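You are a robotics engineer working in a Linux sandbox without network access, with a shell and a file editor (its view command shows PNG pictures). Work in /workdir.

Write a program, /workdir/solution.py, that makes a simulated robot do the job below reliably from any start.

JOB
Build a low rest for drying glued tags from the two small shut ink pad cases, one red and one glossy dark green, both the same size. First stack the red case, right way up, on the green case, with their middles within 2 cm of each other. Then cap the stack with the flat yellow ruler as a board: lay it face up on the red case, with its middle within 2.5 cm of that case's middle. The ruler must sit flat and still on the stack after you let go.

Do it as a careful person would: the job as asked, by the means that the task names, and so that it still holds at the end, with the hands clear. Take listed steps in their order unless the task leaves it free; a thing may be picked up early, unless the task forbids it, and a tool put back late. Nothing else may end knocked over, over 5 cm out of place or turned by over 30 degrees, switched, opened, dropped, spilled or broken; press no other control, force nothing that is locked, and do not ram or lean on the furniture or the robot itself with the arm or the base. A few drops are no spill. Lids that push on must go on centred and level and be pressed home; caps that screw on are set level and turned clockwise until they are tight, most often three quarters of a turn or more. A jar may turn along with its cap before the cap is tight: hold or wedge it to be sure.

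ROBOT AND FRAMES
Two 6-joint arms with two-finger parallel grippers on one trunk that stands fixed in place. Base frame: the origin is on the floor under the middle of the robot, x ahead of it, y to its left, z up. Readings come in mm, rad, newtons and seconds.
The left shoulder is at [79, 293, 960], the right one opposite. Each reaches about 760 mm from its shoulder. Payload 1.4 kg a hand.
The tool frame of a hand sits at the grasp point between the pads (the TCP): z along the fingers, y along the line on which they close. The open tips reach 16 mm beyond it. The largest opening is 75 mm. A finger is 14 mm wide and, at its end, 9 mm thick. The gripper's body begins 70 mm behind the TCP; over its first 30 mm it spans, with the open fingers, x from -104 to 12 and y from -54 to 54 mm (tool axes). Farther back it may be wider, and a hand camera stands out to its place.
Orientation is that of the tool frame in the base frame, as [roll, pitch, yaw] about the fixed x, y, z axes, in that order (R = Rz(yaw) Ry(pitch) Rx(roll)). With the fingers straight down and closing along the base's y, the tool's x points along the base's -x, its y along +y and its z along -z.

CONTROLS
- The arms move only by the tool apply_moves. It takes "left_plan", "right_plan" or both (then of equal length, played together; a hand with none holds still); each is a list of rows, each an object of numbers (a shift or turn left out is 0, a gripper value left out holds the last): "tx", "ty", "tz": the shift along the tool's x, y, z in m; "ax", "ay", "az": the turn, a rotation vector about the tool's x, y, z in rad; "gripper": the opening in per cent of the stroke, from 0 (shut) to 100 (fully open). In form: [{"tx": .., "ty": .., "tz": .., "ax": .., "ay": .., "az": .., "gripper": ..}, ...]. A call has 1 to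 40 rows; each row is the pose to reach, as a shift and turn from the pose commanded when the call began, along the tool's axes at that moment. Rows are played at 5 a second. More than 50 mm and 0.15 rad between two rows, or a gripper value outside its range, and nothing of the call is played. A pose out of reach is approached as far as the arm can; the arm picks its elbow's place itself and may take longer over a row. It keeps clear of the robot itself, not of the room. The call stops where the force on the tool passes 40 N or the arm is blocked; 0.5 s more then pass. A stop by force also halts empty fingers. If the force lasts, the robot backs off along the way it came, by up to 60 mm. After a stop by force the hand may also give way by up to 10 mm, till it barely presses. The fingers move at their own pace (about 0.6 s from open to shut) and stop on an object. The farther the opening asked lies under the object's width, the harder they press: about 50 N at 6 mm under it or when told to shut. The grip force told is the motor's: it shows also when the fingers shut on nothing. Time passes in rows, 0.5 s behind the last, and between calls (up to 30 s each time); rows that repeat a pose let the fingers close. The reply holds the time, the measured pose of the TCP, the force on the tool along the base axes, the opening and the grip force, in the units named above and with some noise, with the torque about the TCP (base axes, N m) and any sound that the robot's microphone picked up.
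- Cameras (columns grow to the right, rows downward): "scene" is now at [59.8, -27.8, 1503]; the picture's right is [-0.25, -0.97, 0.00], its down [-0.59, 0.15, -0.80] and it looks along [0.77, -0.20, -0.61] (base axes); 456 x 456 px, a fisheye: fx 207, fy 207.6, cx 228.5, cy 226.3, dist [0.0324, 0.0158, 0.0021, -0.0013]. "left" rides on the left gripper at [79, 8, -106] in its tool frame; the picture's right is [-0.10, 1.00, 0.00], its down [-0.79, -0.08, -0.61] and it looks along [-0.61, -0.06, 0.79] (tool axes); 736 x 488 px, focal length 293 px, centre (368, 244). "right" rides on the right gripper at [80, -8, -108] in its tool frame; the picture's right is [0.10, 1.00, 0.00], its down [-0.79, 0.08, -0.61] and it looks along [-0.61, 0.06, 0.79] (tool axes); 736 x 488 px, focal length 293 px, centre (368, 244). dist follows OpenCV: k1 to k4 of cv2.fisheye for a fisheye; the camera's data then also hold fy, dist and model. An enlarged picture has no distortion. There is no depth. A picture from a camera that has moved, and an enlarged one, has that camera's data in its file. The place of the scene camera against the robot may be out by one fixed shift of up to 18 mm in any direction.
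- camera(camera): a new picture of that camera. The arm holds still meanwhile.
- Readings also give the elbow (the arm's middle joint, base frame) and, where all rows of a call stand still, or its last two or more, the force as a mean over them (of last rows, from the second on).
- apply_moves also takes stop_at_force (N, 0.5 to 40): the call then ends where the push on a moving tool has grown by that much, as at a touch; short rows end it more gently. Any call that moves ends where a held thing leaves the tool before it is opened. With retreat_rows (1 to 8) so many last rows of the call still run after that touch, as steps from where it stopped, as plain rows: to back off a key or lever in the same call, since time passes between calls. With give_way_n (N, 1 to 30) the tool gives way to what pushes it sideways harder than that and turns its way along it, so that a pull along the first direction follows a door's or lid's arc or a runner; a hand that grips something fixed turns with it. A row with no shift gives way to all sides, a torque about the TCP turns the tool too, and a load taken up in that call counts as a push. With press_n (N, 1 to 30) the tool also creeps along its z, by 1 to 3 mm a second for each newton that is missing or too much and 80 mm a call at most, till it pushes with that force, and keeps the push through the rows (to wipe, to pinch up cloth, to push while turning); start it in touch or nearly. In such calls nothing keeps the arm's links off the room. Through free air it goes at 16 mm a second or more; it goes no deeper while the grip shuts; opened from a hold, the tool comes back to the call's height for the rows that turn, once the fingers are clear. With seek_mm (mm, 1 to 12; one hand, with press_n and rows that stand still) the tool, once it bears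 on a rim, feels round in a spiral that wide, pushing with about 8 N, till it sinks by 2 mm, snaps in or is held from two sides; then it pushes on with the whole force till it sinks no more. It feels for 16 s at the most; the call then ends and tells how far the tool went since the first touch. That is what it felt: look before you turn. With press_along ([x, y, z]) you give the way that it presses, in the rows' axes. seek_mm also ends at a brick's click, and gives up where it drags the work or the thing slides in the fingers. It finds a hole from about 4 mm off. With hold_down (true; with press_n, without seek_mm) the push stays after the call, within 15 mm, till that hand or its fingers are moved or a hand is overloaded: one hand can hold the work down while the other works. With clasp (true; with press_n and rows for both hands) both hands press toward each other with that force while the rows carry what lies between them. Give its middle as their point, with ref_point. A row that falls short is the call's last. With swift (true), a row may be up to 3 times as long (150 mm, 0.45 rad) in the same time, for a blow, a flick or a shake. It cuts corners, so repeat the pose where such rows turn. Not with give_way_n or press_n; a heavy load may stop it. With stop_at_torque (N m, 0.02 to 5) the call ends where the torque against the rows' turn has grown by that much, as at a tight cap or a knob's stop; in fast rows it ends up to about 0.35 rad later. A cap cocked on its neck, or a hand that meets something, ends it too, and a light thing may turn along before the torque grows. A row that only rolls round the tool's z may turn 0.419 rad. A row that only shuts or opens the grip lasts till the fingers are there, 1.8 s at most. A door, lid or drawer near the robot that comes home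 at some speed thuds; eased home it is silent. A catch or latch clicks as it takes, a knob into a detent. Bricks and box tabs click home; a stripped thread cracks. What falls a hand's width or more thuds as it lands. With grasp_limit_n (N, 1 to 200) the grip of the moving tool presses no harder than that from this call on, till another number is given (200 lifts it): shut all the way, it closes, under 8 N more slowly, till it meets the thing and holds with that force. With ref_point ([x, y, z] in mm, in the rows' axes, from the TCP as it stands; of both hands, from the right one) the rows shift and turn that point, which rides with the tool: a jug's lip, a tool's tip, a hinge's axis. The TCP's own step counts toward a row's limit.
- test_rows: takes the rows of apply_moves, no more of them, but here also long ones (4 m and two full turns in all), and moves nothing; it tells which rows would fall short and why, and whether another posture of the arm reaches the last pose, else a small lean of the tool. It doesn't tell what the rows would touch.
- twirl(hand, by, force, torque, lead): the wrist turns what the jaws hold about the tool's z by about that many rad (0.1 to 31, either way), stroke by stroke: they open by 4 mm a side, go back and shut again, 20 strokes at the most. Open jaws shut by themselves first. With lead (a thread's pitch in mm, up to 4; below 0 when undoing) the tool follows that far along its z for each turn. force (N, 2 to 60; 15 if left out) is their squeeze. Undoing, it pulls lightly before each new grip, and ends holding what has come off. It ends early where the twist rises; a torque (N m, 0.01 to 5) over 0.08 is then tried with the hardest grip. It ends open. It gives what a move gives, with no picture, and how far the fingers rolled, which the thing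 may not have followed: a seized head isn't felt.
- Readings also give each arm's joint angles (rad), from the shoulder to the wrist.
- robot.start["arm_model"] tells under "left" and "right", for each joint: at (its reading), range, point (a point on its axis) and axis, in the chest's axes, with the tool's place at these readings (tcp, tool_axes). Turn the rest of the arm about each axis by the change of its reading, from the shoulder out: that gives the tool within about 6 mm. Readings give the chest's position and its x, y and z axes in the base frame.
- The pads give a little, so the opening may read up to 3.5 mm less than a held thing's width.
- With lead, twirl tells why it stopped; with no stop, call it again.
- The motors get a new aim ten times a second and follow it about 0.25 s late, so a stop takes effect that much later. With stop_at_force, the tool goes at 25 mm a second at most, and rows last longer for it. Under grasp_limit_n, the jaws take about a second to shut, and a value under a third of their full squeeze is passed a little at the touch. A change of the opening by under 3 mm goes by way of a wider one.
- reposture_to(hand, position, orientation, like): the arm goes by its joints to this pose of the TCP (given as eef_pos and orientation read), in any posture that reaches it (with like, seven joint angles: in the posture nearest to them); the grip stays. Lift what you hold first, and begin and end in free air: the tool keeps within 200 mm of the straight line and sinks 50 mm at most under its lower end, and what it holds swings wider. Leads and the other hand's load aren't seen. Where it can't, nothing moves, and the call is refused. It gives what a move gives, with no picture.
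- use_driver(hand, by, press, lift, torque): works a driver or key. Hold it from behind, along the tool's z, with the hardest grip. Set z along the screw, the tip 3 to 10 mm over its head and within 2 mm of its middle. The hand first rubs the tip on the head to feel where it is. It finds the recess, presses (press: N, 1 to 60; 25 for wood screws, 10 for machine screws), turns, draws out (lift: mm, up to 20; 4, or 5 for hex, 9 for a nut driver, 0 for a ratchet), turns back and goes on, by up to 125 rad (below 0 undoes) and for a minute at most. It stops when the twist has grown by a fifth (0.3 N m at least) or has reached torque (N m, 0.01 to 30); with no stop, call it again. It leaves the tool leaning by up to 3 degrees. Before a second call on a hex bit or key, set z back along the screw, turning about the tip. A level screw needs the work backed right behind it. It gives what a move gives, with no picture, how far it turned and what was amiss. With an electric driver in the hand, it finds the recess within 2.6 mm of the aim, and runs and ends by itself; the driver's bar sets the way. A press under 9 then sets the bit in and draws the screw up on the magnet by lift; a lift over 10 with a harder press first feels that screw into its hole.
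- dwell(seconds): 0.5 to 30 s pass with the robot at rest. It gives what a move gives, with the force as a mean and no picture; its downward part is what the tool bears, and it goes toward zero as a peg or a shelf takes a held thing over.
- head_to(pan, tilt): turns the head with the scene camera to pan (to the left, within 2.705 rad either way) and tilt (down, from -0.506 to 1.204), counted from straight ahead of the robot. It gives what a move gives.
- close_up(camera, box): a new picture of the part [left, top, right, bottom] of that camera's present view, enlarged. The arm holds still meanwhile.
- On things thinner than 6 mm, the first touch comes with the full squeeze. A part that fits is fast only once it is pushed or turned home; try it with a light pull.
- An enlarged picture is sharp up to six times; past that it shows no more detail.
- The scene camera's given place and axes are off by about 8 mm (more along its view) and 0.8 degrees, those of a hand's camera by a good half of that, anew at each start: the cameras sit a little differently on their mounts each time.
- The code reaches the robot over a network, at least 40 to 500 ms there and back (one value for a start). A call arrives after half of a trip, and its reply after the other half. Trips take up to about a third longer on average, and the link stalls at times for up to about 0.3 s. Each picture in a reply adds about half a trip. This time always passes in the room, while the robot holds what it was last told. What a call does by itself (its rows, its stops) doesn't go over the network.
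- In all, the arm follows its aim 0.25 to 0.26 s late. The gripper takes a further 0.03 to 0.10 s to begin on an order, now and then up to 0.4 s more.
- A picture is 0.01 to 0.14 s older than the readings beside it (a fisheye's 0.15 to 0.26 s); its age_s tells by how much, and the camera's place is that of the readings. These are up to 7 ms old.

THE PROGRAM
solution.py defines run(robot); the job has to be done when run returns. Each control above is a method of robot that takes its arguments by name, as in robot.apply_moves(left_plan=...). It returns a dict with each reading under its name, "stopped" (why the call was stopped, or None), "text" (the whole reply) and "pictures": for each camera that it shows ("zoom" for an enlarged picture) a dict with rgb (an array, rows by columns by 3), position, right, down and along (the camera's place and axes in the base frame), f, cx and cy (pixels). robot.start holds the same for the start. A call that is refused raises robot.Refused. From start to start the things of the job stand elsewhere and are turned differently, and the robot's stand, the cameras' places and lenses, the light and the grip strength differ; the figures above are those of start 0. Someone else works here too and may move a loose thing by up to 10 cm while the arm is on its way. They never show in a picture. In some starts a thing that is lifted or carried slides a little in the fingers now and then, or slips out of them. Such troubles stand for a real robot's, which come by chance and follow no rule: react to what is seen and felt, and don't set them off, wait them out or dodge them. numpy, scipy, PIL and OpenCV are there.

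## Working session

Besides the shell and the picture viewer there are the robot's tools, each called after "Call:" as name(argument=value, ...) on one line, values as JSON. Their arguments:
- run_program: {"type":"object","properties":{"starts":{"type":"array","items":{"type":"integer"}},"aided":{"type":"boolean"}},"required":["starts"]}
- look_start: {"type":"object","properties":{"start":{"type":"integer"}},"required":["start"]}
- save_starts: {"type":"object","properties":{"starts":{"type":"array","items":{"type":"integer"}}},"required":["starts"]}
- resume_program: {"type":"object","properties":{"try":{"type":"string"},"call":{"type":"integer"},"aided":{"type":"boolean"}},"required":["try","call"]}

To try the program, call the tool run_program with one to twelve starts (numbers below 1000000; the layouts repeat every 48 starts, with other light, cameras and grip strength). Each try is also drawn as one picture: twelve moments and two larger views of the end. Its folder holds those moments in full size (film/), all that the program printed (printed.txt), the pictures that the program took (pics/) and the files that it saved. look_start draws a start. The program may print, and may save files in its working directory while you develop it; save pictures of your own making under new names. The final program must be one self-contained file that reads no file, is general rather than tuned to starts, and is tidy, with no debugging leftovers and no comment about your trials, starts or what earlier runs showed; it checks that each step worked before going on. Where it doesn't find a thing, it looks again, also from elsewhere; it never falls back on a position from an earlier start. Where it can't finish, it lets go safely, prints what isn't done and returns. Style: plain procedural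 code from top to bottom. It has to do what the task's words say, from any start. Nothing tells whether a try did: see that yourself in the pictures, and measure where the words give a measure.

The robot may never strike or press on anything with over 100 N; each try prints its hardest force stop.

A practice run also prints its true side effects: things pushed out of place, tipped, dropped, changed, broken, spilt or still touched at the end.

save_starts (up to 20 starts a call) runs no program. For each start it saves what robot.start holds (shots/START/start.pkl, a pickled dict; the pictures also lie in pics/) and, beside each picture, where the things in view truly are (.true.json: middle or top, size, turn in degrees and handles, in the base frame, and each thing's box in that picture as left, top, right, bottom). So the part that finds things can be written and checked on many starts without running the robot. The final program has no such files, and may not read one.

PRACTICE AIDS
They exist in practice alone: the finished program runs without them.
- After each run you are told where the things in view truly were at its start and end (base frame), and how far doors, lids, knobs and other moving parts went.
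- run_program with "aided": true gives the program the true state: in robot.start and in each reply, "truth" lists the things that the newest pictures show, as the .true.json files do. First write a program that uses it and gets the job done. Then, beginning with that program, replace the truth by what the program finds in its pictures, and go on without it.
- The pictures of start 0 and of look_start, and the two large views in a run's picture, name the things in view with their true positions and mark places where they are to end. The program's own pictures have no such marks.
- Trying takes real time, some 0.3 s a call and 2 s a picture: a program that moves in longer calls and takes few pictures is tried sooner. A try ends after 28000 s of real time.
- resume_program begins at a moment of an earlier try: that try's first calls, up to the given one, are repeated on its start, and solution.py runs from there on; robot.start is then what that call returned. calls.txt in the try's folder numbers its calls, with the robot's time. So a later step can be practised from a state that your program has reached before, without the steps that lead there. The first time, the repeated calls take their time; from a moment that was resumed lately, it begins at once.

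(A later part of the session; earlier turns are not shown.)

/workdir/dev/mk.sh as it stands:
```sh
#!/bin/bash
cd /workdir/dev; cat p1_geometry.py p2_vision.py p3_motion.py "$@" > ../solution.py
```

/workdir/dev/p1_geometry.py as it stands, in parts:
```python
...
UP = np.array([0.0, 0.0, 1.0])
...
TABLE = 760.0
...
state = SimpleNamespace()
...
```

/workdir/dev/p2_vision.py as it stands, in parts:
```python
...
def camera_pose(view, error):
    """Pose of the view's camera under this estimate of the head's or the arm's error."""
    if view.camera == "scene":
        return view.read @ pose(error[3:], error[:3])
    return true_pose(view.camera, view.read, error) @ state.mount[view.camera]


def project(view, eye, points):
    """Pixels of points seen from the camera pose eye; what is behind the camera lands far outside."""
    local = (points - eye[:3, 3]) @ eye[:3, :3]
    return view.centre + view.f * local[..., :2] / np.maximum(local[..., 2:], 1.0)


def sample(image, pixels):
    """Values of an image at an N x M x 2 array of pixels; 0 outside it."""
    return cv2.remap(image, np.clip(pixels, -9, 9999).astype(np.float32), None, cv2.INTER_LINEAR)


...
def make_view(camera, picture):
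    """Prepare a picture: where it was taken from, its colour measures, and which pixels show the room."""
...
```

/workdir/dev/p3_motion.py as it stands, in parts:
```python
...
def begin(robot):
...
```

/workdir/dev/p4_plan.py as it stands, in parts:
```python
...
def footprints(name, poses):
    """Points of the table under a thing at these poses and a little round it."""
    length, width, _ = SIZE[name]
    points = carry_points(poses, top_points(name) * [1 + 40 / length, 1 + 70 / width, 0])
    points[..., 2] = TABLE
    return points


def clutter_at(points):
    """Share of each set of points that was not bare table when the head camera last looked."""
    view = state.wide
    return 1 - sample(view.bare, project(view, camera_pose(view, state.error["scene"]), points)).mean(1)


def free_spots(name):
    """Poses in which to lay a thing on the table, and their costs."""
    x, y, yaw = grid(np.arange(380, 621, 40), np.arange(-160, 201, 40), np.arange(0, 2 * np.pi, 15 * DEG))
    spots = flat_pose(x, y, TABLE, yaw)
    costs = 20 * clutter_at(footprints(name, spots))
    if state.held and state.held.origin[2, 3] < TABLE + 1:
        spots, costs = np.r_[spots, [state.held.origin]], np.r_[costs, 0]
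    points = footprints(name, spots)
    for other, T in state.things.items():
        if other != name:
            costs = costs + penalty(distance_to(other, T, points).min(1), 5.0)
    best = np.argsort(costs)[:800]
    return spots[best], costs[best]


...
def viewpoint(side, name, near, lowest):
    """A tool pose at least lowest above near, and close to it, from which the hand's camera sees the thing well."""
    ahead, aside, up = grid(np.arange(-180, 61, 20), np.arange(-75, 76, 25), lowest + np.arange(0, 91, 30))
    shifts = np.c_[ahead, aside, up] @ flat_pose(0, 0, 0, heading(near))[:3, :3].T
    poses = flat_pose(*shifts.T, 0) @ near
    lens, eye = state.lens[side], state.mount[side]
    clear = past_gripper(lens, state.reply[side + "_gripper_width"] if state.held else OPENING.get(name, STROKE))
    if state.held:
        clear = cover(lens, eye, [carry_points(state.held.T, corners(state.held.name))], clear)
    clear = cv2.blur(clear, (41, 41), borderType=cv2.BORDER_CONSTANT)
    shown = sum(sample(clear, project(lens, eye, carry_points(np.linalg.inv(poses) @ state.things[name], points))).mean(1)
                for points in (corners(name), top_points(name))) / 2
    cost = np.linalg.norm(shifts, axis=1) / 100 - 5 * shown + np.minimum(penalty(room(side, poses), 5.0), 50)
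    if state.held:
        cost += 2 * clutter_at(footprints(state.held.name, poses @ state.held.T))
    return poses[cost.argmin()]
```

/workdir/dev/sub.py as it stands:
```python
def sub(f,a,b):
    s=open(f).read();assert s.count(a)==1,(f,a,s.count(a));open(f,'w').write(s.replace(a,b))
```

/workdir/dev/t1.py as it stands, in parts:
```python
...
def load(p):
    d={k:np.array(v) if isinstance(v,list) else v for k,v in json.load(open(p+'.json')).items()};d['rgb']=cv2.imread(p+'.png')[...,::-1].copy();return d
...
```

View /workdir/runs/022_start49/film.png

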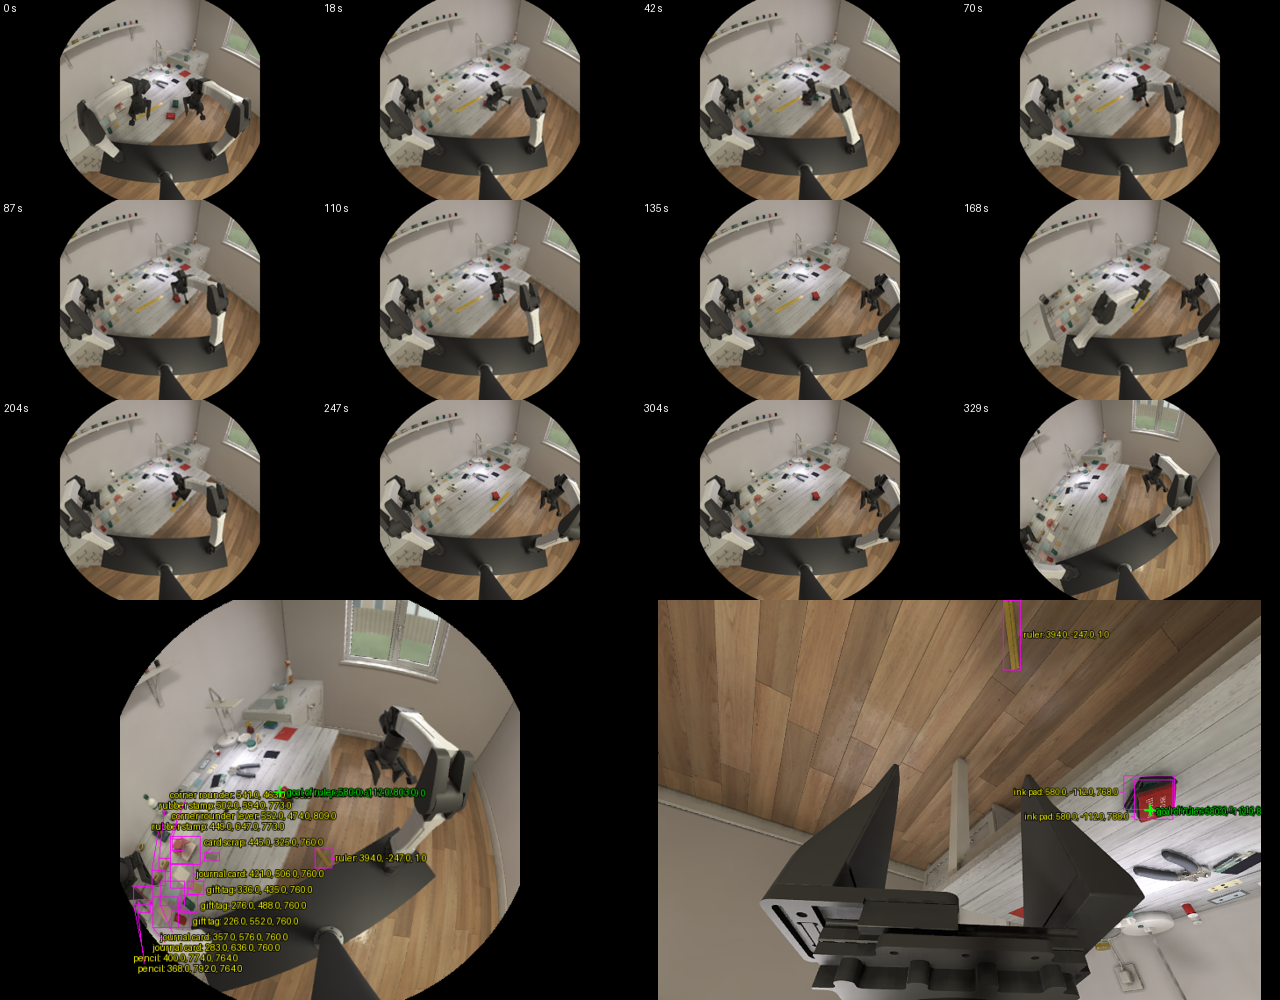

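```bash
cd /workdir/dev; cat edge.py; cat > edge2.py <<'E'
# true distance of red / ruler from the table's edge while held at looks, and after each slip
import pickle,sys,glob,numpy as np,re
for d in [d for a in sys.argv[1:] for d in sorted(glob.glob(f'../runs/{a}*'),key=lambda s:int(s.split('start')[1]))]:
    L=pickle.load(open(d+'/log.pkl','rb'));N=open(d+'/notes.txt').read()
    def things(r):
        T=r.get('truth');T=T['things'] if isinstance(T,dict) else T;return T or []
    e=None
    for l in L:
        for t in things(l[2]):
            if t['name']=='card scrap': e=t['centre'][0]+t['centre'][1]-440
    if e is None: continue
    D=lambda c:(c[0]+c[1]-e)/2**.5
    S=pickle.load(open(d+'/snap.pkl','rb'))
    seq=[];g=None
    for i,l in enumerate(L):
        if l[0]=='camera' and l[1]['camera']!='scene':
            for t in things(l[2]):
                if t['name']=='ruler' and t['centre'][2]>806: seq.append(int(D(t['centre'])))
    P=[t for t in things(L[-1][2]) if t['name']=='ink pad']
    lost=[int(x) for x in re.findall(r'\[(\d+)\] LOST',N)];out=[]
    for k in lost:
        nm=[s[5]['held'].name for s in S if s[0]<=k and s[5]['held']][-1]
        for l in L[k+1:]:
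            if l[0]=='close_up':
                c=[t['centre'] for t in things(l[2]) if (t['name']=='ruler' if nm=='ruler' else t['name']=='red ink pad lid')]
                if c: out.append(f'{nm}:{D(c[0]):.0f}');break
    print(d[8:],'green',int(D(P[0]['centre'])) if P else '', 'ruler in air',seq,'after slip',out)
E
python3 edge2.py 016 017 018 019 020 021 022 | cut -c1-170
```

```text
import pickle,sys,glob,numpy as np
for d in [d for a in sys.argv[1:] for d in sorted(glob.glob(f'../runs/{a}*'))]:
    L=pickle.load(open(d+'/log.pkl','rb'));S=pickle.load(open(d+'/snap.pkl','rb'));A=[]
    for l in L:
        T=l[2].get('truth',[]);A+=T['things'] if isinstance(T,dict) else T
    c=[t for t in A if t['name']=='card scrap'][0]['centre'];e=c[0]+c[1]-440;m={}
    for s in S:
        h=s[5]['held']
        if h: p=s[4][h.name][:3,3];m[h.name]=min(m.get(h.name,999),(p[0]+p[1]-e)/2**.5)
    g=S[-1][4]['green'][:3,3];print(d[9:].replace('_start','.'),'g%.0f'%((g[0]+g[1]-e)/2**.5),*['%s%.0f'%(k[:2],v) for k,v in m.items()],end=' | ')
016_start6 green 176 ruler in air [167, 48, 212, 105, 173] after slip ['ruler:214']
017_start0 green 229 ruler in air [217, 146, 226] after slip []
017_start4 green 237 ruler in air [195, 162, 239] after slip []
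017_start8 green 151 ruler in air [198, 121, 185, 154] after slip []
017_start15 green 220 ruler in air [131, 152, 224] after slip []
017_start21 green 135 ruler in air [177, 158, 158, 138] after slip ['red:119', 'ruler:161']
017_start30 green 182 ruler in air [207, 89, 129, 181] after slip []
018_start4 green 202 ruler in air [195, 128, 199] after slip []
018_start7 green 147 ruler in air [175, 76, 147] after slip []
018_start9 green 146 ruler in air [234, 64, 144] after slip []
018_start10 green 121 ruler in air [91, 28, 4] after slip []
018_start11 green 149 ruler in air [159, 171, 150] after slip []
018_start12 green 101 ruler in air [113, 137, 98] after slip ['ruler:112']
018_start13 green 185 ruler in air [164, 210, 184] after slip []
018_start14 green 164 ruler in air [132, 87, 166] after slip []
019_start10 green 123 ruler in air [90, 144, 120] after slip []
019_start16 green 103 ruler in air [] after slip []
019_start17 green 96 ruler in air [193, 12, 91] after slip ['red:97', 'red:97', 'red:97']
019_start18 green 86 ruler in air [140, 135, 86] after slip []
019_start19 green 219 ruler in air [203, 193, 141, 210] after slip ['ruler:204', 'ruler:194']
019_start20 green 137 ruler in air [224, 52, 134] after slip []
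019_start22 green 140 ruler in air [141, 165, 141] after slip []
019_start23 green 84 ruler in air [149, 125, 84] after slip []
020_start16 green 205 ruler in air [114, 224, 205] after slip []
020_start24 green 226 ruler in air [95, 156, 227] after slip ['red:225']
020_start25 green 200 ruler in air [160, 149, 236, 196] after slip []
020_start26 green 98 ruler in air [110, 140, 98] after slip []
020_start27 green 113 ruler in air [130, 141, 111] after slip ['ruler:110']
020_start28 green 219 ruler in air [168, 231] after slip ['ruler:216']
020_start29 green 55 ruler in air [135, 97, 53] after slip []
020_start31 green 189 ruler in air [164, 194, 202, 192] after slip ['ruler:194']
021_start48 green 207 ruler in air [215, 153, 205, 200, 130, 202] after slip ['red:206']
021_start51 green 165 ruler in air [181, 89, 163, 158, 103, 161, 115, 164, 113, 161, 164] after slip ['red:164', 'red:164', 'ruler:176', 'ruler:180']
021_start53 green 54 ruler in air [164, 84, 50, 31, 119, 53] after slip []
021_start56 green 149 ruler in air [280, 148, 164, 135, 111, 159, 137, 139, 137, 142, 106, 147] after slip ['red:137', 'ruler:283', 'red:151']
021_start63 green 223 ruler in air [128, 139, 203, 198, 111, 130, 205, 204, 111, 138, 224] after slip []
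022_start49 green 97 ruler in air [222, 30, 166, 99] after slip ['ruler:20', 'ruler:29', 'ruler:30']
022_start50 green 132 ruler in air [130, 160, 135] after slip []
022_start54 green 181 ruler in air [168, 197, 179, 125, 213, 181] after slip []
022_start57 green 142 ruler in air [230, 83, 137, 134, 59, 138] after slip []
022_start69 green 137 ruler in air [178, 156, 136] after slip []
```

```bash
cd /workdir/dev; cat > tb.py <<'E'
import pickle,sys,glob,numpy as np,cv2,time
src=''.join(open(f).read() for f in('p1_geometry.py','p2_vision.py','p3_motion.py','p4_plan.py','p5_job.py'))
def note(*a):pass
exec(src)
I=[]
for a in sys.argv[1:]:
    L=pickle.load(open(f'../runs/{a}/log.pkl','rb'))
    class R: start=L[0][2]
    begin(R)
    l=[l for l in L if l[0]=='close_up'][0];v=make_view('scene',l[2]['pictures']['zoom'])
    t=time.time();tab=cv2.medianBlur(np.uint8(v.bare),151);d=cv2.distanceTransform(tab,cv2.DIST_L2,5);print(v.shape,v.f,time.time()-t)
    im=np.uint8(v.rgb[...,::-1]).copy()
    for k,c in((1,(0,0,255)),(50,(0,255,0)),(100,(255,0,0))): cv2.drawContours(im,cv2.findContours(np.uint8(d>=k),cv2.RETR_LIST,cv2.CHAIN_APPROX_NONE)[0],-1,c,2)
    I.append(cv2.resize(im,(380,380),interpolation=cv2.INTER_AREA))
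cv2.imwrite('../pics/a.png',np.vstack([np.hstack(I[i:i+4]) for i in range(0,len(I),4)]))
E
python3 tb.py 022_start49 022_start50 022_start54 022_start57 022_start69 021_start53 020_start29 020_start27 019_start17 019_start23 018_start7 018_start9 | head -3
```

```text
(456, 456) 498.4 0.0055789947509765625
(456, 456) 498.4 0.005543947219848633
(456, 456) 498.4 0.0050122737884521484
```

View /workdir/pics/a.png

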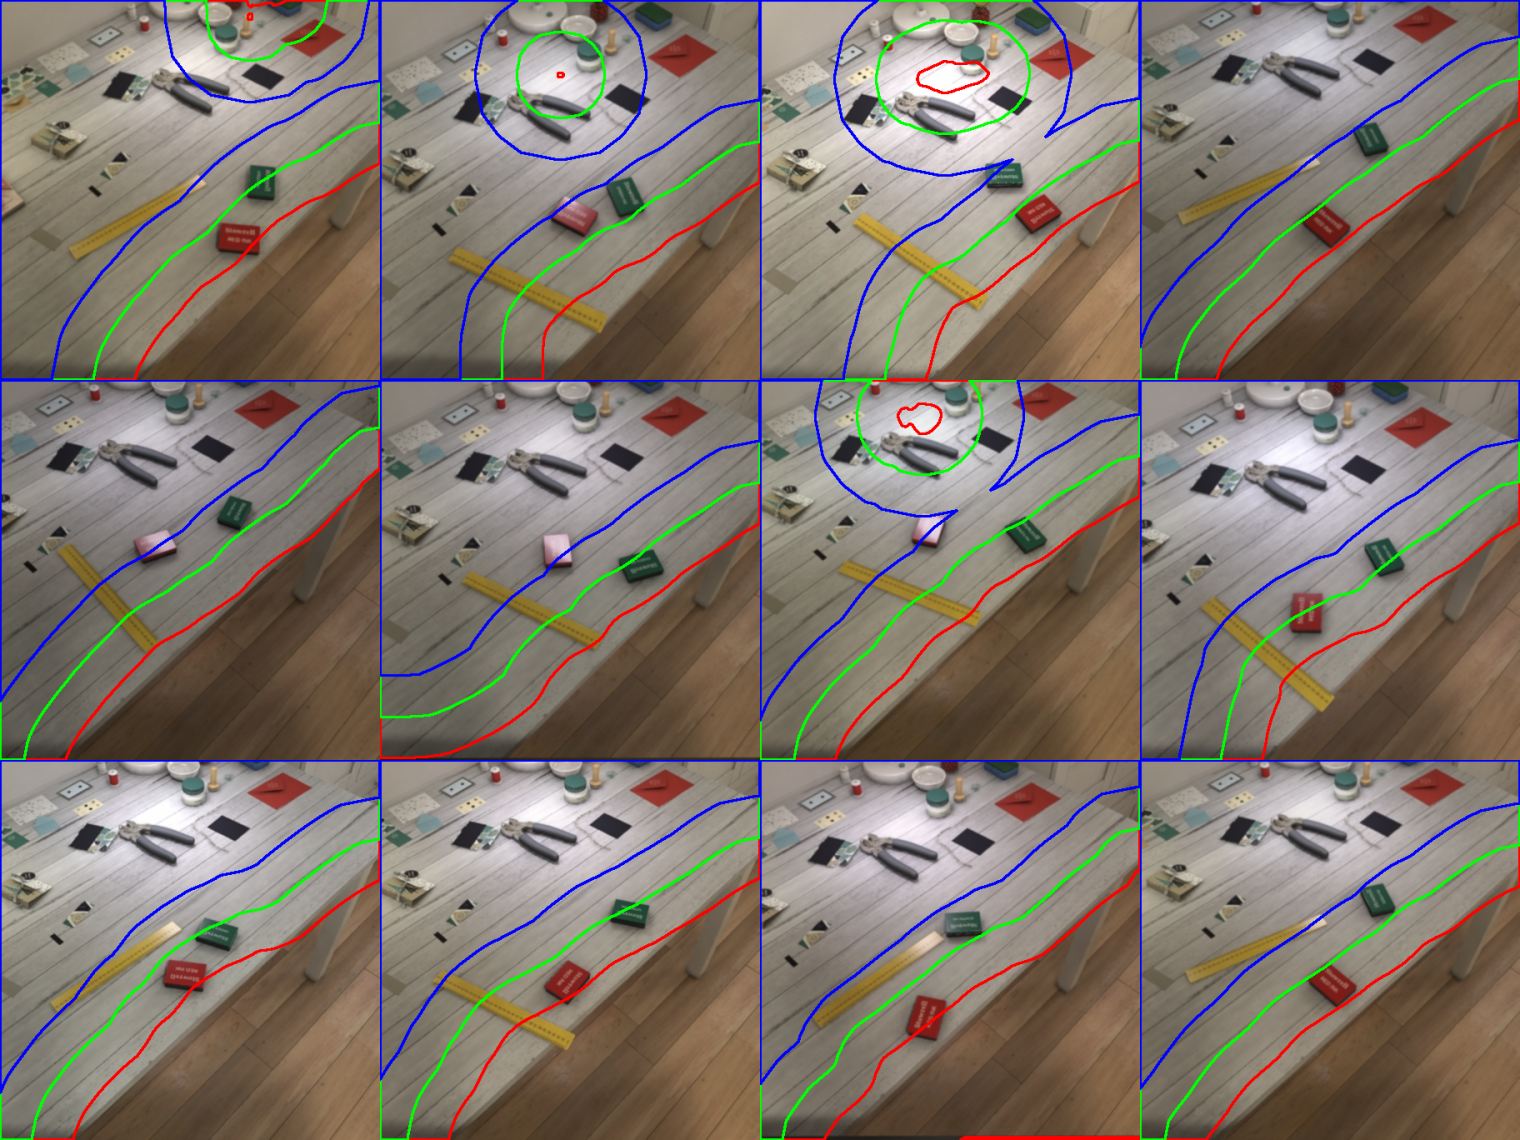

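```bash
cd /workdir/dev; python3 - <<'E'
from sub import sub
sub('p4_plan.py','''def free_spots(name):''','''def from_edge(poses):
    """How far the table under these poses is from its edge, past which the head camera saw a wide stretch of floor."""
    view, points = state.wide, poses[:, :3, 3] * [1, 1, 0] + TABLE * UP
    eye = camera_pose(view, state.error["scene"])
    floor = cv2.morphologyEx(np.uint8(1 - view.bare), cv2.MORPH_OPEN, np.ones((51, 51), np.uint8))
    pixels = sample(cv2.distanceTransform(1 - floor, cv2.DIST_L2, 5), project(view, eye, points)[None])[0]
    return pixels * np.linalg.norm(points - eye[:3, 3], axis=1) / view.f


def free_spots(name):''')
sub('p4_plan.py','''        cost += 2 * clutter_at(footprints(state.held.name, poses @ state.held.T))
''','''        carried = poses @ state.held.T
        cost += 2 * clutter_at(footprints(state.held.name, carried)) + 6 * np.exp(-from_edge(carried) / 50)
''')
E
sed -i 's/tab=cv2.medianBlur(np.uint8(v.bare),151)/tab=1-cv2.morphologyEx(np.uint8(1-v.bare),cv2.MORPH_OPEN,np.ones((51,51),np.uint8))/; s/(50,(0,255,0)),(100,(255,0,0))/(26,(0,255,0)),(53,(255,0,0))/; s/(380,380)/(300,300)/' tb.py
python3 tb.py 022_start49 022_start50 022_start54 022_start57 022_start69 021_start53 020_start29 020_start27 019_start17 019_start23 018_start7 018_start9 | head -1
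```

```text
(456, 456) 498.4 0.003409862518310547
```

View /workdir/pics/a.png

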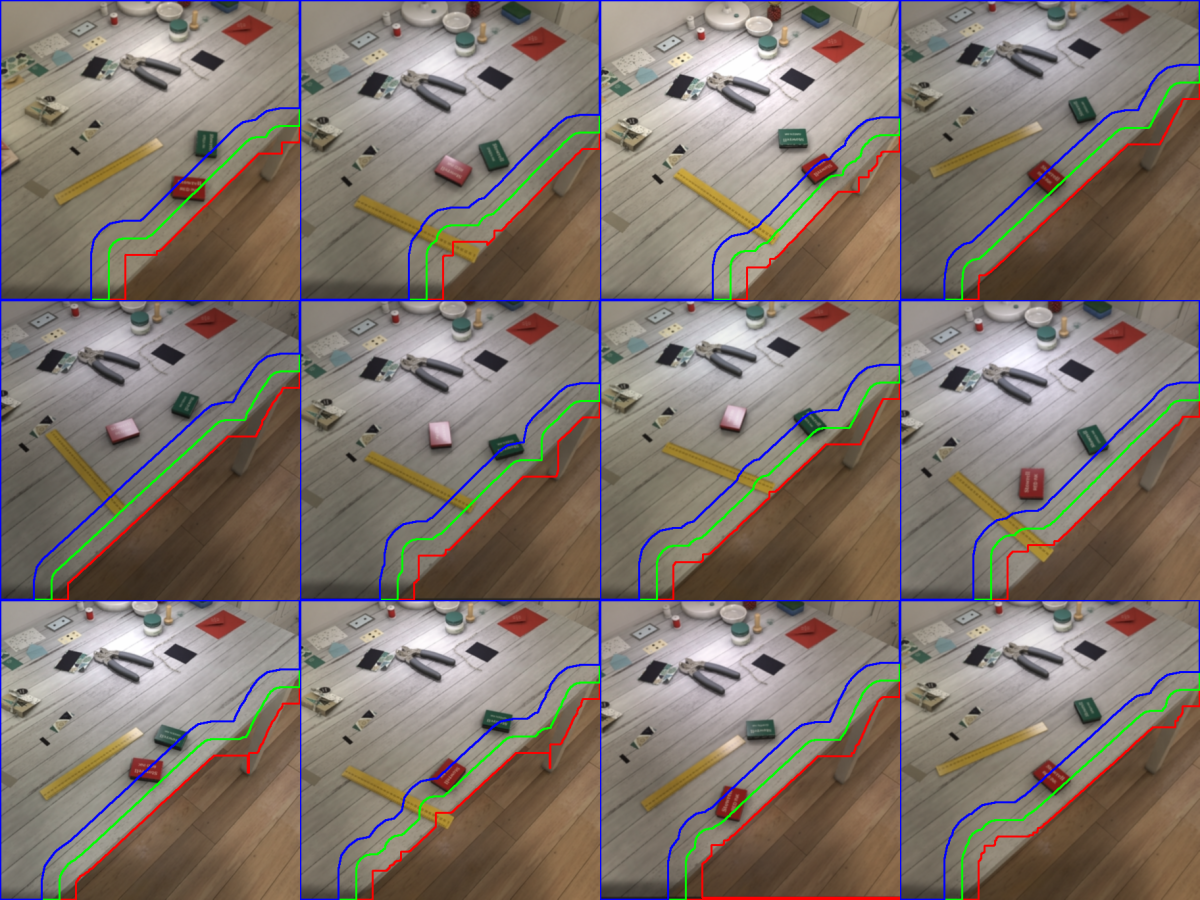

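```bash
cd /workdir/dev; ./mk.sh p4_plan.py p5_job.py dbg.py; python3 -c "import ast;ast.parse(open('../solution.py').read())"
```

```text
(no output)
```

Call:
run_program(starts=[97,113,114,119,125,101,116,105], aided=true)

```text
start 97: the program ran to its end; ended at 227 s after 173 calls; force stops 0; side effects: none; picture: runs/023_start97/film.png
truly, at the start (base frame, mm): ink pad middle [441.0, -57.0, 768.0], turned -96.0 degrees; ink pad middle [580.0, -112.0, 768.0], turned 173.0 degrees; ruler middle [503.0, 141.0, 761.0], turned -54.0 degrees; card scrap middle [445.0, 325.0, 760.0], turned -31.0 degrees; red ink pad lid middle [439.0, -56.0, 778.0], turned to -0.0 degrees (shut 0.0, open 150.0); black card strip middle [564.0, 246.0, 760.0]; gift tag middle [336.0, 435.0, 760.0], turned 53.0 degrees; gift tag middle [276.0, 488.0, 760.0], turned 40.0 degrees; patterned paper strip middle [637.0, 210.0, 761.0]
truly, at the end (base frame, mm): ink pad middle [585.0, -116.0, 788.0], turned -161.0 degrees; ink pad middle [580.0, -112.0, 768.0], turned 173.0 degrees; ruler middle [589.0, -116.0, 801.0], turned -162.0 degrees; gift tag middle [276.0, 488.0, 760.0], turned 40.0 degrees; gift tag middle [336.0, 435.0, 760.0], turned 53.0 degrees; gift tag middle [226.0, 552.0, 760.0], turned 57.0 degrees; journal card middle [421.0, 506.0, 760.0], turned -49.0 degrees; journal card middle [357.0, 576.0, 760.0], turned -40.0 degrees; card scrap middle [445.0, 325.0, 760.0], turned -31.0 degrees; journal card middle [283.0, 636.0, 760.0], turned -52.0 degrees; corner rounder lever middle [552.0, 474.0, 809.0], turned to -0.0 degrees (shut 0.0, open 16.0); corner rounder middle [541.0, 463.0, 783.0], turned -45.0 degrees; rubber stamp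 middle [502.0, 594.0, 773.0], turned -41.0 degrees
truly, parts that move: red ink pad lid turns from 0 (shut) to 150 (open) degrees: -0 at the start, -0 to -0 on the way, -0 at the end; corner rounder lever turns from 0 (shut) to 16 (open) degrees: -0 at the start, -0 to -0 on the way, -0 at the end; green ink pad lid turns from 0 (shut) to 150 (open) degrees: -0 at the start, -0 to -0 on the way, -0 at the end; punch pliers handle turns from 0 (shut) to 19 (open) degrees: -0 at the start, -0 to -0 on the way, -0 at the end; finished flipbook cover turns from 0 (shut) to 160 (open) degrees: -0 at the start, -0 to -0 on the way, -0 at the end; white flipbook page turns from 0 (shut) to 125 (open) degrees: -0 at the start, -0 to -0 on the way, -0 at the end; finished flipbook flap turns from -8 (shut) to 150 (open) degrees: -0 at the start, -0 to -0 on the way, -0 at the end; closure flap turns from 0 (shut) to 178 (open) degrees: 163 at the start, 163 to 163 on the way, 163 at the end
The red case lies on the green one, and the ruler on top.

start 113: the program ran to its end; ended at 203 s after 174 calls; force stops 0; side effects: none; picture: runs/023_start113/film.png
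truly, at the start (base frame, mm): ink pad middle [496.0, 1.0, 768.0], turned 81.0 degrees; ink pad middle [602.0, -66.0, 768.0], turned 67.0 degrees; ruler middle [532.0, 137.0, 761.0], turned 131.0 degrees; red ink pad lid middle [498.0, 0.0, 778.0], turned to -0.0 degrees (shut 0.0, open 150.0); green ink pad lid middle [604.0, -67.0, 778.0], turned to -0.0 degrees (shut 0.0, open 150.0); card scrap middle [481.0, 361.0, 760.0], turned -31.0 degrees; black card strip middle [599.0, 282.0, 760.0]; gift tag middle [371.0, 470.0, 760.0], turned 53.0 degrees
truly, at the end (base frame, mm): ink pad middle [607.0, -65.0, 788.0], turned 23.0 degrees; ink pad middle [602.0, -66.0, 768.0], turned 67.0 degrees; ruler middle [611.0, -65.0, 801.0], turned 148.0 degrees; gift tag middle [371.0, 470.0, 760.0], turned 53.0 degrees; gift tag middle [311.0, 523.0, 760.0], turned 40.0 degrees; gift tag middle [262.0, 587.0, 760.0], turned 57.0 degrees; journal card middle [456.0, 541.0, 760.0], turned -49.0 degrees; card scrap middle [481.0, 361.0, 760.0], turned -31.0 degrees; journal card middle [392.0, 612.0, 760.0], turned -40.0 degrees; journal card middle [318.0, 672.0, 760.0], turned -52.0 degrees; corner rounder lever middle [587.0, 510.0, 809.0], turned to -0.0 degrees (shut 0.0, open 16.0); corner rounder middle [576.0, 499.0, 783.0], turned -45.0 degrees; rubber stamp middle [537.0, 629.0, 773.0], turned -41.0 degrees; rubber stamp middle [484.0, 682.0, 773.0], turned -50.0 degrees
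truly, parts that move: red ink pad lid turns from 0 (shut) to 150 (open) degrees: -0 at the start, -0 to -0 on the way, -0 at the end; green ink pad lid turns from 0 (shut) to 150 (open) degrees: -0 at the start, -0 to -0 on the way, -0 at the end; corner rounder lever turns from 0 (shut) to 16 (open) degrees: -0 at the start, -0 to -0 on the way, -0 at the end; corner rounder punch slides from 0 (shut) to 7 (open) mm: -0 at the start, -0 to -0 on the way, -0 at the end; punch pliers handle turns from 0 (shut) to 19 (open) degrees: -0 at the start, -0 to -0 on the way, -0 at the end; finished flipbook cover turns from 0 (shut) to 160 (open) degrees: -0 at the start, -0 to -0 on the way, -0 at the end; white flipbook page turns from 0 (shut) to 125 (open) degrees: -0 at the start, -0 to -0 on the way, -0 at the end; finished flipbook flap turns from -8 (shut) to 150 (open) degrees: -0 at the start, -0 to -0 on the way, -0 at the end
The red case lies on the green one, and the ruler on top.

start 114: the program ran to its end; ended at 244 s after 197 calls; force stops 0; side effects: none; picture: runs/023_start114/film.png
truly, at the start (base frame, mm): ink pad middle [397.0, -86.0, 768.0], turned 138.0 degrees; ink pad middle [532.0, -148.0, 768.0], turned 50.0 degrees; ruler middle [351.0, 110.0, 761.0], turned -145.0 degrees; red ink pad lid middle [398.0, -84.0, 778.0], turned to -0.0 degrees (shut 0.0, open 150.0); green ink pad lid middle [533.0, -150.0, 778.0], turned to -0.0 degrees (shut 0.0, open 150.0); card scrap middle [375.0, 325.0, 760.0], turned -31.0 degrees; black card strip middle [493.0, 246.0, 760.0]; patterned paper strip middle [566.0, 210.0, 761.0]; gift tag middle [265.0, 435.0, 760.0], turned 53.0 degrees
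truly, at the end (base frame, mm): ink pad middle [539.0, -147.0, 788.0], turned -68.0 degrees; ink pad middle [534.0, -149.0, 768.0], turned 52.0 degrees; ruler middle [537.0, -149.0, 801.0], turned -158.0 degrees; gift tag middle [265.0, 435.0, 760.0], turned 53.0 degrees; journal card middle [350.0, 506.0, 760.0], turned -49.0 degrees; gift tag middle [205.0, 488.0, 760.0], turned 40.0 degrees; corner rounder lever middle [481.0, 474.0, 809.0], turned to -0.0 degrees (shut 0.0, open 16.0); journal card middle [286.0, 576.0, 760.0], turned -40.0 degrees; card scrap middle [375.0, 325.0, 760.0], turned -31.0 degrees; gift tag middle [156.0, 552.0, 760.0], turned 57.0 degrees; corner rounder middle [470.0, 463.0, 783.0], turned -45.0 degrees; rubber stamp middle [431.0, 594.0, 773.0], turned -41.0 degrees; rubber stamp middle [378.0, 647.0, 773.0], turned -50.0 degrees; journal card middle [212.0, 636.0, 760.0], turned -52.0 degrees; embosser lever middle [613.0, 606.0, 834.0], turned to -0.0 degrees (shut 0.0, open 28.0); pencil middle [329.0, 774.0, 764.0], turned 47.0 degrees
truly, parts that move: red ink pad lid turns from 0 (shut) to 150 (open) degrees: -0 at the start, -0 to 0.1 on the way, -0 at the end; green ink pad lid turns from 0 (shut) to 150 (open) degrees: -0 at the start, -0 to -0 on the way, -0 at the end; corner rounder lever turns from 0 (shut) to 16 (open) degrees: -0 at the start, -0 to -0 on the way, -0 at the end; embosser lever turns from 0 (shut) to 28 (open) degrees: -0 at the start, -0 to -0 on the way, -0 at the end; finished flipbook cover turns from 0 (shut) to 160 (open) degrees: -0 at the start, -0 to -0 on the way, -0 at the end; corner rounder punch slides from 0 (shut) to 7 (open) mm: -0 at the start, -0 to -0 on the way, -0 at the end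; punch pliers handle turns from 0 (shut) to 19 (open) degrees: -0 at the start, -0 to -0 on the way, -0 at the end
The red case lies on the green one, and the ruler on top.

start 119: the program ran to its end; ended at 140 s after 112 calls; force stops 0; side effects: none; picture: runs/023_start119/film.png
truly, at the start (base frame, mm): ink pad middle [476.0, 1.0, 768.0], turned 144.0 degrees; ink pad middle [655.0, -138.0, 768.0], turned 74.0 degrees; ruler middle [424.0, 132.0, 761.0], turned 62.0 degrees; red ink pad lid middle [477.0, 2.0, 778.0], turned to -0.0 degrees (shut 0.0, open 150.0); green ink pad lid middle [657.0, -138.0, 778.0], turned to -0.0 degrees (shut 0.0, open 150.0); card scrap middle [481.0, 361.0, 760.0], turned -31.0 degrees
truly, at the end (base frame, mm): ink pad middle [659.0, -138.0, 788.0], turned -165.0 degrees; ink pad middle [656.0, -138.0, 768.0], turned 74.0 degrees; ruler middle [660.0, -138.0, 801.0], turned 15.0 degrees; gift tag middle [311.0, 523.0, 760.0], turned 40.0 degrees; gift tag middle [371.0, 470.0, 760.0], turned 53.0 degrees; gift tag middle [262.0, 587.0, 760.0], turned 57.0 degrees; journal card middle [456.0, 541.0, 760.0], turned -49.0 degrees; journal card middle [392.0, 612.0, 760.0], turned -40.0 degrees; card scrap middle [481.0, 361.0, 760.0], turned -31.0 degrees; journal card middle [318.0, 672.0, 760.0], turned -52.0 degrees; corner rounder lever middle [587.0, 510.0, 809.0], turned to -0.0 degrees (shut 0.0, open 16.0); corner rounder middle [576.0, 499.0, 783.0], turned -45.0 degrees; rubber stamp middle [537.0, 629.0, 773.0], turned -41.0 degrees
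truly, parts that move: red ink pad lid turns from 0 (shut) to 150 (open) degrees: -0 at the start, -0 to -0 on the way, -0 at the end; green ink pad lid turns from 0 (shut) to 150 (open) degrees: -0 at the start, -0 to -0 on the way, -0 at the end; corner rounder lever turns from 0 (shut) to 16 (open) degrees: -0 at the start, -0 to -0 on the way, -0 at the end; corner rounder punch slides from 0 (shut) to 7 (open) mm: -0 at the start, -0 to -0 on the way, -0 at the end; punch pliers handle turns from 0 (shut) to 19 (open) degrees: -0 at the start, -0 to -0 on the way, -0 at the end
The red case lies on the green one, and the ruler on top.

start 125: the program ran to its end; ended at 191 s after 159 calls; force stops 0; side effects: none; picture: runs/023_start125/film.png
truly, at the start (base frame, mm): ink pad middle [657.0, 48.0, 768.0], turned 166.0 degrees; ink pad middle [641.0, -163.0, 768.0], turned -150.0 degrees; ruler middle [503.0, 88.0, 761.0], turned -115.0 degrees; gift tag middle [311.0, 523.0, 760.0], turned 40.0 degrees; gift tag middle [371.0, 470.0, 760.0], turned 53.0 degrees; gift tag middle [261.0, 587.0, 760.0], turned 57.0 degrees; journal card middle [392.0, 612.0, 760.0], turned -40.0 degrees; journal card middle [456.0, 541.0, 760.0], turned -49.0 degrees; journal card middle [318.0, 672.0, 760.0], turned -52.0 degrees; card scrap middle [481.0, 361.0, 760.0], turned -31.0 degrees; corner rounder lever middle [587.0, 510.0, 809.0], turned to -0.0 degrees (shut 0.0, open 16.0); rubber stamp middle [484.0, 683.0, 773.0], turned -50.0 degrees; rubber stamp middle [537.0, 630.0, 773.0], turned -41.0 degrees; corner rounder punch middle [594.0, 517.0, 791.0], slid to -0.0 (shut 0.0, open 7.0); corner rounder middle [576.0, 499.0, 783.0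], turned -45.0 degrees; green ink pad lid middle [640.0, -161.0, 778.0], turned to -0.0 degrees (shut 0.0, open 150.0)
truly, at the end (base frame, mm): ink pad middle [644.0, -163.0, 788.0], turned -165.0 degrees; ink pad middle [641.0, -163.0, 768.0], turned -150.0 degrees; ruler middle [643.0, -165.0, 801.0], turned -169.0 degrees; gift tag middle [371.0, 470.0, 760.0], turned 53.0 degrees; gift tag middle [311.0, 523.0, 760.0], turned 40.0 degrees; gift tag middle [261.0, 587.0, 760.0], turned 57.0 degrees; journal card middle [456.0, 541.0, 760.0], turned -49.0 degrees; journal card middle [392.0, 612.0, 760.0], turned -40.0 degrees; card scrap middle [481.0, 361.0, 760.0], turned -31.0 degrees; journal card middle [318.0, 672.0, 760.0], turned -52.0 degrees; corner rounder lever middle [587.0, 510.0, 809.0], turned to -0.0 degrees (shut 0.0, open 16.0); corner rounder middle [576.0, 499.0, 783.0], turned -45.0 degrees; rubber stamp middle [537.0, 630.0, 773.0], turned -41.0 degrees; rubber stamp middle [484.0, 683.0, 773.0], turned -50.0 degrees; black card strip middle [599.0, 282.0, 760.0]
truly, parts that move: corner rounder lever turns from 0 (shut) to 16 (open) degrees: -0 at the start, -0 to -0 on the way, -0 at the end; corner rounder punch slides from 0 (shut) to 7 (open) mm: -0 at the start, -0 to -0 on the way, -0 at the end; green ink pad lid turns from 0 (shut) to 150 (open) degrees: -0 at the start, -0 to -0 on the way, -0 at the end; red ink pad lid turns from 0 (shut) to 150 (open) degrees: -0 at the start, -0 to -0 on the way, -0 at the end; punch pliers handle turns from 0 (shut) to 19 (open) degrees: -0 at the start, -0 to -0 on the way, -0 at the end; finished flipbook cover turns from 0 (shut) to 160 (open) degrees: -0 at the start, -0 to -0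 on the way, -0 at the end; finished flipbook flap turns from -8 (shut) to 150 (open) degrees: -0 at the start, -0 to -0 on the way, -0 at the end; closure flap turns from 0 (shut) to 178 (open) degrees: 163 at the start, 163 to 163 on the way, 163 at the end
The red case lies on the green one, and the ruler on top.

start 101: the program ran to its end; ended at 175 s after 116 calls; force stops 0; side effects: none; picture: runs/023_start101/film.png
truly, at the start (base frame, mm): ink pad middle [594.0, 48.0, 768.0], turned -174.0 degrees; ink pad middle [553.0, -127.0, 768.0], turned 108.0 degrees; ruler middle [458.0, 102.0, 761.0], turned 61.0 degrees; card scrap middle [410.0, 361.0, 760.0], turned -31.0 degrees; red ink pad lid middle [594.0, 50.0, 778.0], turned to -0.0 degrees (shut 0.0, open 150.0); patterned paper strip middle [601.0, 245.0, 761.0]; green ink pad lid middle [555.0, -127.0, 778.0], turned to -0.0 degrees (shut 0.0, open 150.0); gift tag middle [301.0, 470.0, 760.0], turned 53.0 degrees
truly, at the end (base frame, mm): ink pad middle [556.0, -129.0, 788.0], turned 137.0 degrees; ink pad middle [553.0, -127.0, 768.0], turned 108.0 degrees; ruler middle [557.0, -128.0, 801.0], turned 17.0 degrees; gift tag middle [301.0, 470.0, 760.0], turned 53.0 degrees; gift tag middle [240.0, 523.0, 760.0], turned 40.0 degrees; journal card middle [385.0, 541.0, 760.0], turned -49.0 degrees; card scrap middle [410.0, 361.0, 760.0], turned -31.0 degrees; corner rounder lever middle [517.0, 510.0, 809.0], turned to -0.0 degrees (shut 0.0, open 16.0); journal card middle [322.0, 612.0, 760.0], turned -40.0 degrees; gift tag middle [191.0, 587.0, 760.0], turned 57.0 degrees; corner rounder middle [506.0, 499.0, 783.0], turned -45.0 degrees; journal card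 middle [247.0, 672.0, 760.0], turned -52.0 degrees; rubber stamp middle [467.0, 629.0, 773.0], turned -41.0 degrees; rubber stamp middle [414.0, 682.0, 773.0], turned -50.0 degrees; patterned paper strip middle [601.0, 245.0, 761.0]; finished flipbook cover middle [668.0, 394.0, 772.0], turned to -0.0 degrees (shut 0.0, open 160.0)
truly, parts that move: red ink pad lid turns from 0 (shut) to 150 (open) degrees: -0 at the start, -0 to -0 on the way, -0 at the end; green ink pad lid turns from 0 (shut) to 150 (open) degrees: -0 at the start, -0 to -0 on the way, -0 at the end; corner rounder lever turns from 0 (shut) to 16 (open) degrees: -0 at the start, -0 to -0 on the way, -0 at the end; finished flipbook cover turns from 0 (shut) to 160 (open) degrees: -0 at the start, -0 to -0 on the way, -0 at the end; punch pliers handle turns from 0 (shut) to 19 (open) degrees: -0 at the start, -0 to -0 on the way, -0 at the end; closure flap turns from 0 (shut) to 178 (open) degrees: 163 at the start, 163 to 163 on the way, 163 at the end; black flipbook cover turns from 0 (shut) to 178 (open) degrees: -0 at the start, -0 to -0 on the way, -0 at the end; finished flipbook flap turns from -8 (shut) to 150 (open) degrees: -0 at the start, -0 to -0 on the way, -0 at the end
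The red case lies on the green one, and the ruler on top.

start 116: the program ran to its end; ended at 137 s after 112 calls; force stops 0; side effects: none; picture: runs/023_start116/film.png
truly, at the start (base frame, mm): ink pad middle [382.0, -31.0, 768.0], turned 179.0 degrees; ink pad middle [629.0, -177.0, 768.0], turned -9.0 degrees; ruler middle [471.0, 106.0, 761.0], turned 122.0 degrees; red ink pad lid middle [382.0, -29.0, 778.0], turned to -0.0 degrees (shut 0.0, open 150.0); black card strip middle [493.0, 246.0, 760.0]; card scrap middle [375.0, 325.0, 760.0], turned -31.0 degrees; patterned paper strip middle [566.0, 210.0, 761.0]; white chenille tie middle [593.0, 348.0, 763.0]; gift tag middle [265.0, 435.0, 760.0], turned 53.0 degrees; white chenille tie middle [619.0, 358.0, 777.0]; corner rounder lever middle [481.0, 474.0, 809.0], turned to -0.0 degrees (shut 0.0, open 16.0); finished flipbook cover middle [633.0, 358.0, 772.0], turned to -0.0 degrees (shut 0.0, open 160.0); corner rounder middle [470.0, 463.0, 783.0], turned -45.0 degrees; green ink pad lid middle [629.0, -179.0, 778.0], turned to -0.0 degrees (shut 0.0, open 150.0); finished flipbook middle [642.0, 352.0, 768.0], turned -45.0 degrees; finished flipbook flap middle [659.0, 346.0, 770.0], turned to -0.0 degrees (shut -8.0, open 150.0)
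truly, at the end (base frame, mm): ink pad middle [633.0, -176.0, 788.0], turned -169.0 degrees; ink pad middle [629.0, -177.0, 768.0], turned -9.0 degrees; ruler middle [636.0, -182.0, 801.0], turned 142.0 degrees; gift tag middle [265.0, 435.0, 760.0], turned 53.0 degrees; journal card middle [350.0, 506.0, 760.0], turned -49.0 degrees; gift tag middle [205.0, 488.0, 760.0], turned 40.0 degrees; corner rounder lever middle [481.0, 474.0, 809.0], turned to -0.0 degrees (shut 0.0, open 16.0); journal card middle [286.0, 576.0, 760.0], turned -40.0 degrees; card scrap middle [375.0, 325.0, 760.0], turned -31.0 degrees; corner rounder middle [470.0, 463.0, 783.0], turned -45.0 degrees; rubber stamp middle [431.0, 594.0, 773.0], turned -41.0 degrees; rubber stamp middle [378.0, 647.0, 773.0], turned -50.0 degrees; journal card middle [212.0, 636.0, 760.0], turned -52.0 degrees; pencil middle [329.0, 774.0, 764.0], turned 47.0 degrees; finished flipbook cover middle [633.0, 358.0, 772.0], turned to -0.0 degrees (shut 0.0, open 160.0); finished flipbook middle [642.0, 352.0, 768.0], turned -45.0 degrees
truly, parts that move: red ink pad lid turns from 0 (shut) to 150 (open) degrees: -0 at the start, -0 to -0 on the way, -0 at the end; corner rounder lever turns from 0 (shut) to 16 (open) degrees: -0 at the start, -0 to -0 on the way, -0 at the end; finished flipbook cover turns from 0 (shut) to 160 (open) degrees: -0 at the start, -0 to -0 on the way, -0 at the end; green ink pad lid turns from 0 (shut) to 150 (open) degrees: -0 at the start, -0 to -0 on the way, -0 at the end; finished flipbook flap turns from -8 (shut) to 150 (open) degrees: -0 at the start, -0 to -0 on the way, -0 at the end; punch pliers handle turns from 0 (shut) to 19 (open) degrees: -0 at the start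, -0 to -0 on the way, -0 at the end; closure flap turns from 0 (shut) to 178 (open) degrees: 163 at the start, 163 to 163 on the way, 163 at the end; black flipbook cover turns from 0 (shut) to 178 (open) degrees: -0 at the start, -0 to -0 on the way, -0 at the end
The red case lies on the green one, and the ruler on top.

start 105: the program ran to its end; ended at 139 s after 110 calls; force stops 0; side effects: none; picture: runs/023_start105/film.png
truly, at the start (base frame, mm): ink pad middle [467.0, 11.0, 768.0], turned -134.0 degrees; ink pad middle [693.0, -88.0, 768.0], turned 18.0 degrees; ruler middle [563.0, 167.0, 761.0], turned -60.0 degrees; red ink pad lid middle [465.0, 13.0, 778.0], turned to -0.0 degrees (shut 0.0, open 150.0); card scrap middle [481.0, 361.0, 760.0], turned -31.0 degrees; black card strip middle [599.0, 282.0, 760.0]; gift tag middle [371.0, 470.0, 760.0], turned 53.0 degrees; green ink pad lid middle [694.0, -90.0, 778.0], turned to -0.0 degrees (shut 0.0, open 150.0); patterned paper strip middle [672.0, 245.0, 761.0]; journal card middle [456.0, 541.0, 760.0], turned -49.0 degrees; corner rounder lever middle [587.0, 510.0, 809.0], turned to -0.0 degrees (shut 0.0, open 16.0); white chenille tie middle [699.0, 383.0, 763.0]; corner rounder middle [576.0, 499.0, 783.0], turned -45.0 degrees
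truly, at the end (base frame, mm): ink pad middle [695.0, -87.0, 788.0], turned -159.0 degrees; ink pad middle [693.0, -88.0, 768.0], turned 18.0 degrees; ruler middle [696.0, -88.0, 801.0], turned -33.0 degrees; gift tag middle [311.0, 523.0, 760.0], turned 40.0 degrees; gift tag middle [371.0, 470.0, 760.0], turned 53.0 degrees; gift tag middle [262.0, 587.0, 760.0], turned 57.0 degrees; journal card middle [392.0, 612.0, 760.0], turned -40.0 degrees; journal card middle [456.0, 541.0, 760.0], turned -49.0 degrees; journal card middle [318.0, 672.0, 760.0], turned -52.0 degrees; card scrap middle [481.0, 361.0, 760.0], turned -31.0 degrees; corner rounder lever middle [587.0, 510.0, 809.0], turned to -0.0 degrees (shut 0.0, open 16.0); rubber stamp middle [484.0, 682.0, 773.0], turned -50.0 degrees; rubber stamp middle [537.0, 629.0, 773.0], turned -41.0 degrees; corner rounder middle [576.0, 499.0, 783.0], turned -45.0 degrees
truly, parts that move: red ink pad lid turns from 0 (shut) to 150 (open) degrees: -0 at the start, -0 to -0 on the way, -0 at the end; green ink pad lid turns from 0 (shut) to 150 (open) degrees: -0 at the start, -0 to -0 on the way, -0 at the end; corner rounder lever turns from 0 (shut) to 16 (open) degrees: -0 at the start, -0 to -0 on the way, -0 at the end; punch pliers handle turns from 0 (shut) to 19 (open) degrees: -0 at the start, -0 to -0 on the way, -0 at the end; finished flipbook cover turns from 0 (shut) to 160 (open) degrees: -0 at the start, -0 to -0 on the way, -0 at the end; white flipbook page turns from 0 (shut) to 125 (open) degrees: -0 at the start, -0 to -0 on the way, -0 at the end; finished flipbook flap turns from -8 (shut) to 150 (open) degrees: -0 at the start, -0 to -0 on the way, -0 at the end; closure flap turns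 from 0 (shut) to 178 (open) degrees: 163 at the start, 163 to 163 on the way, 163 at the end
The red case lies on the green one, and the ruler on top.
```

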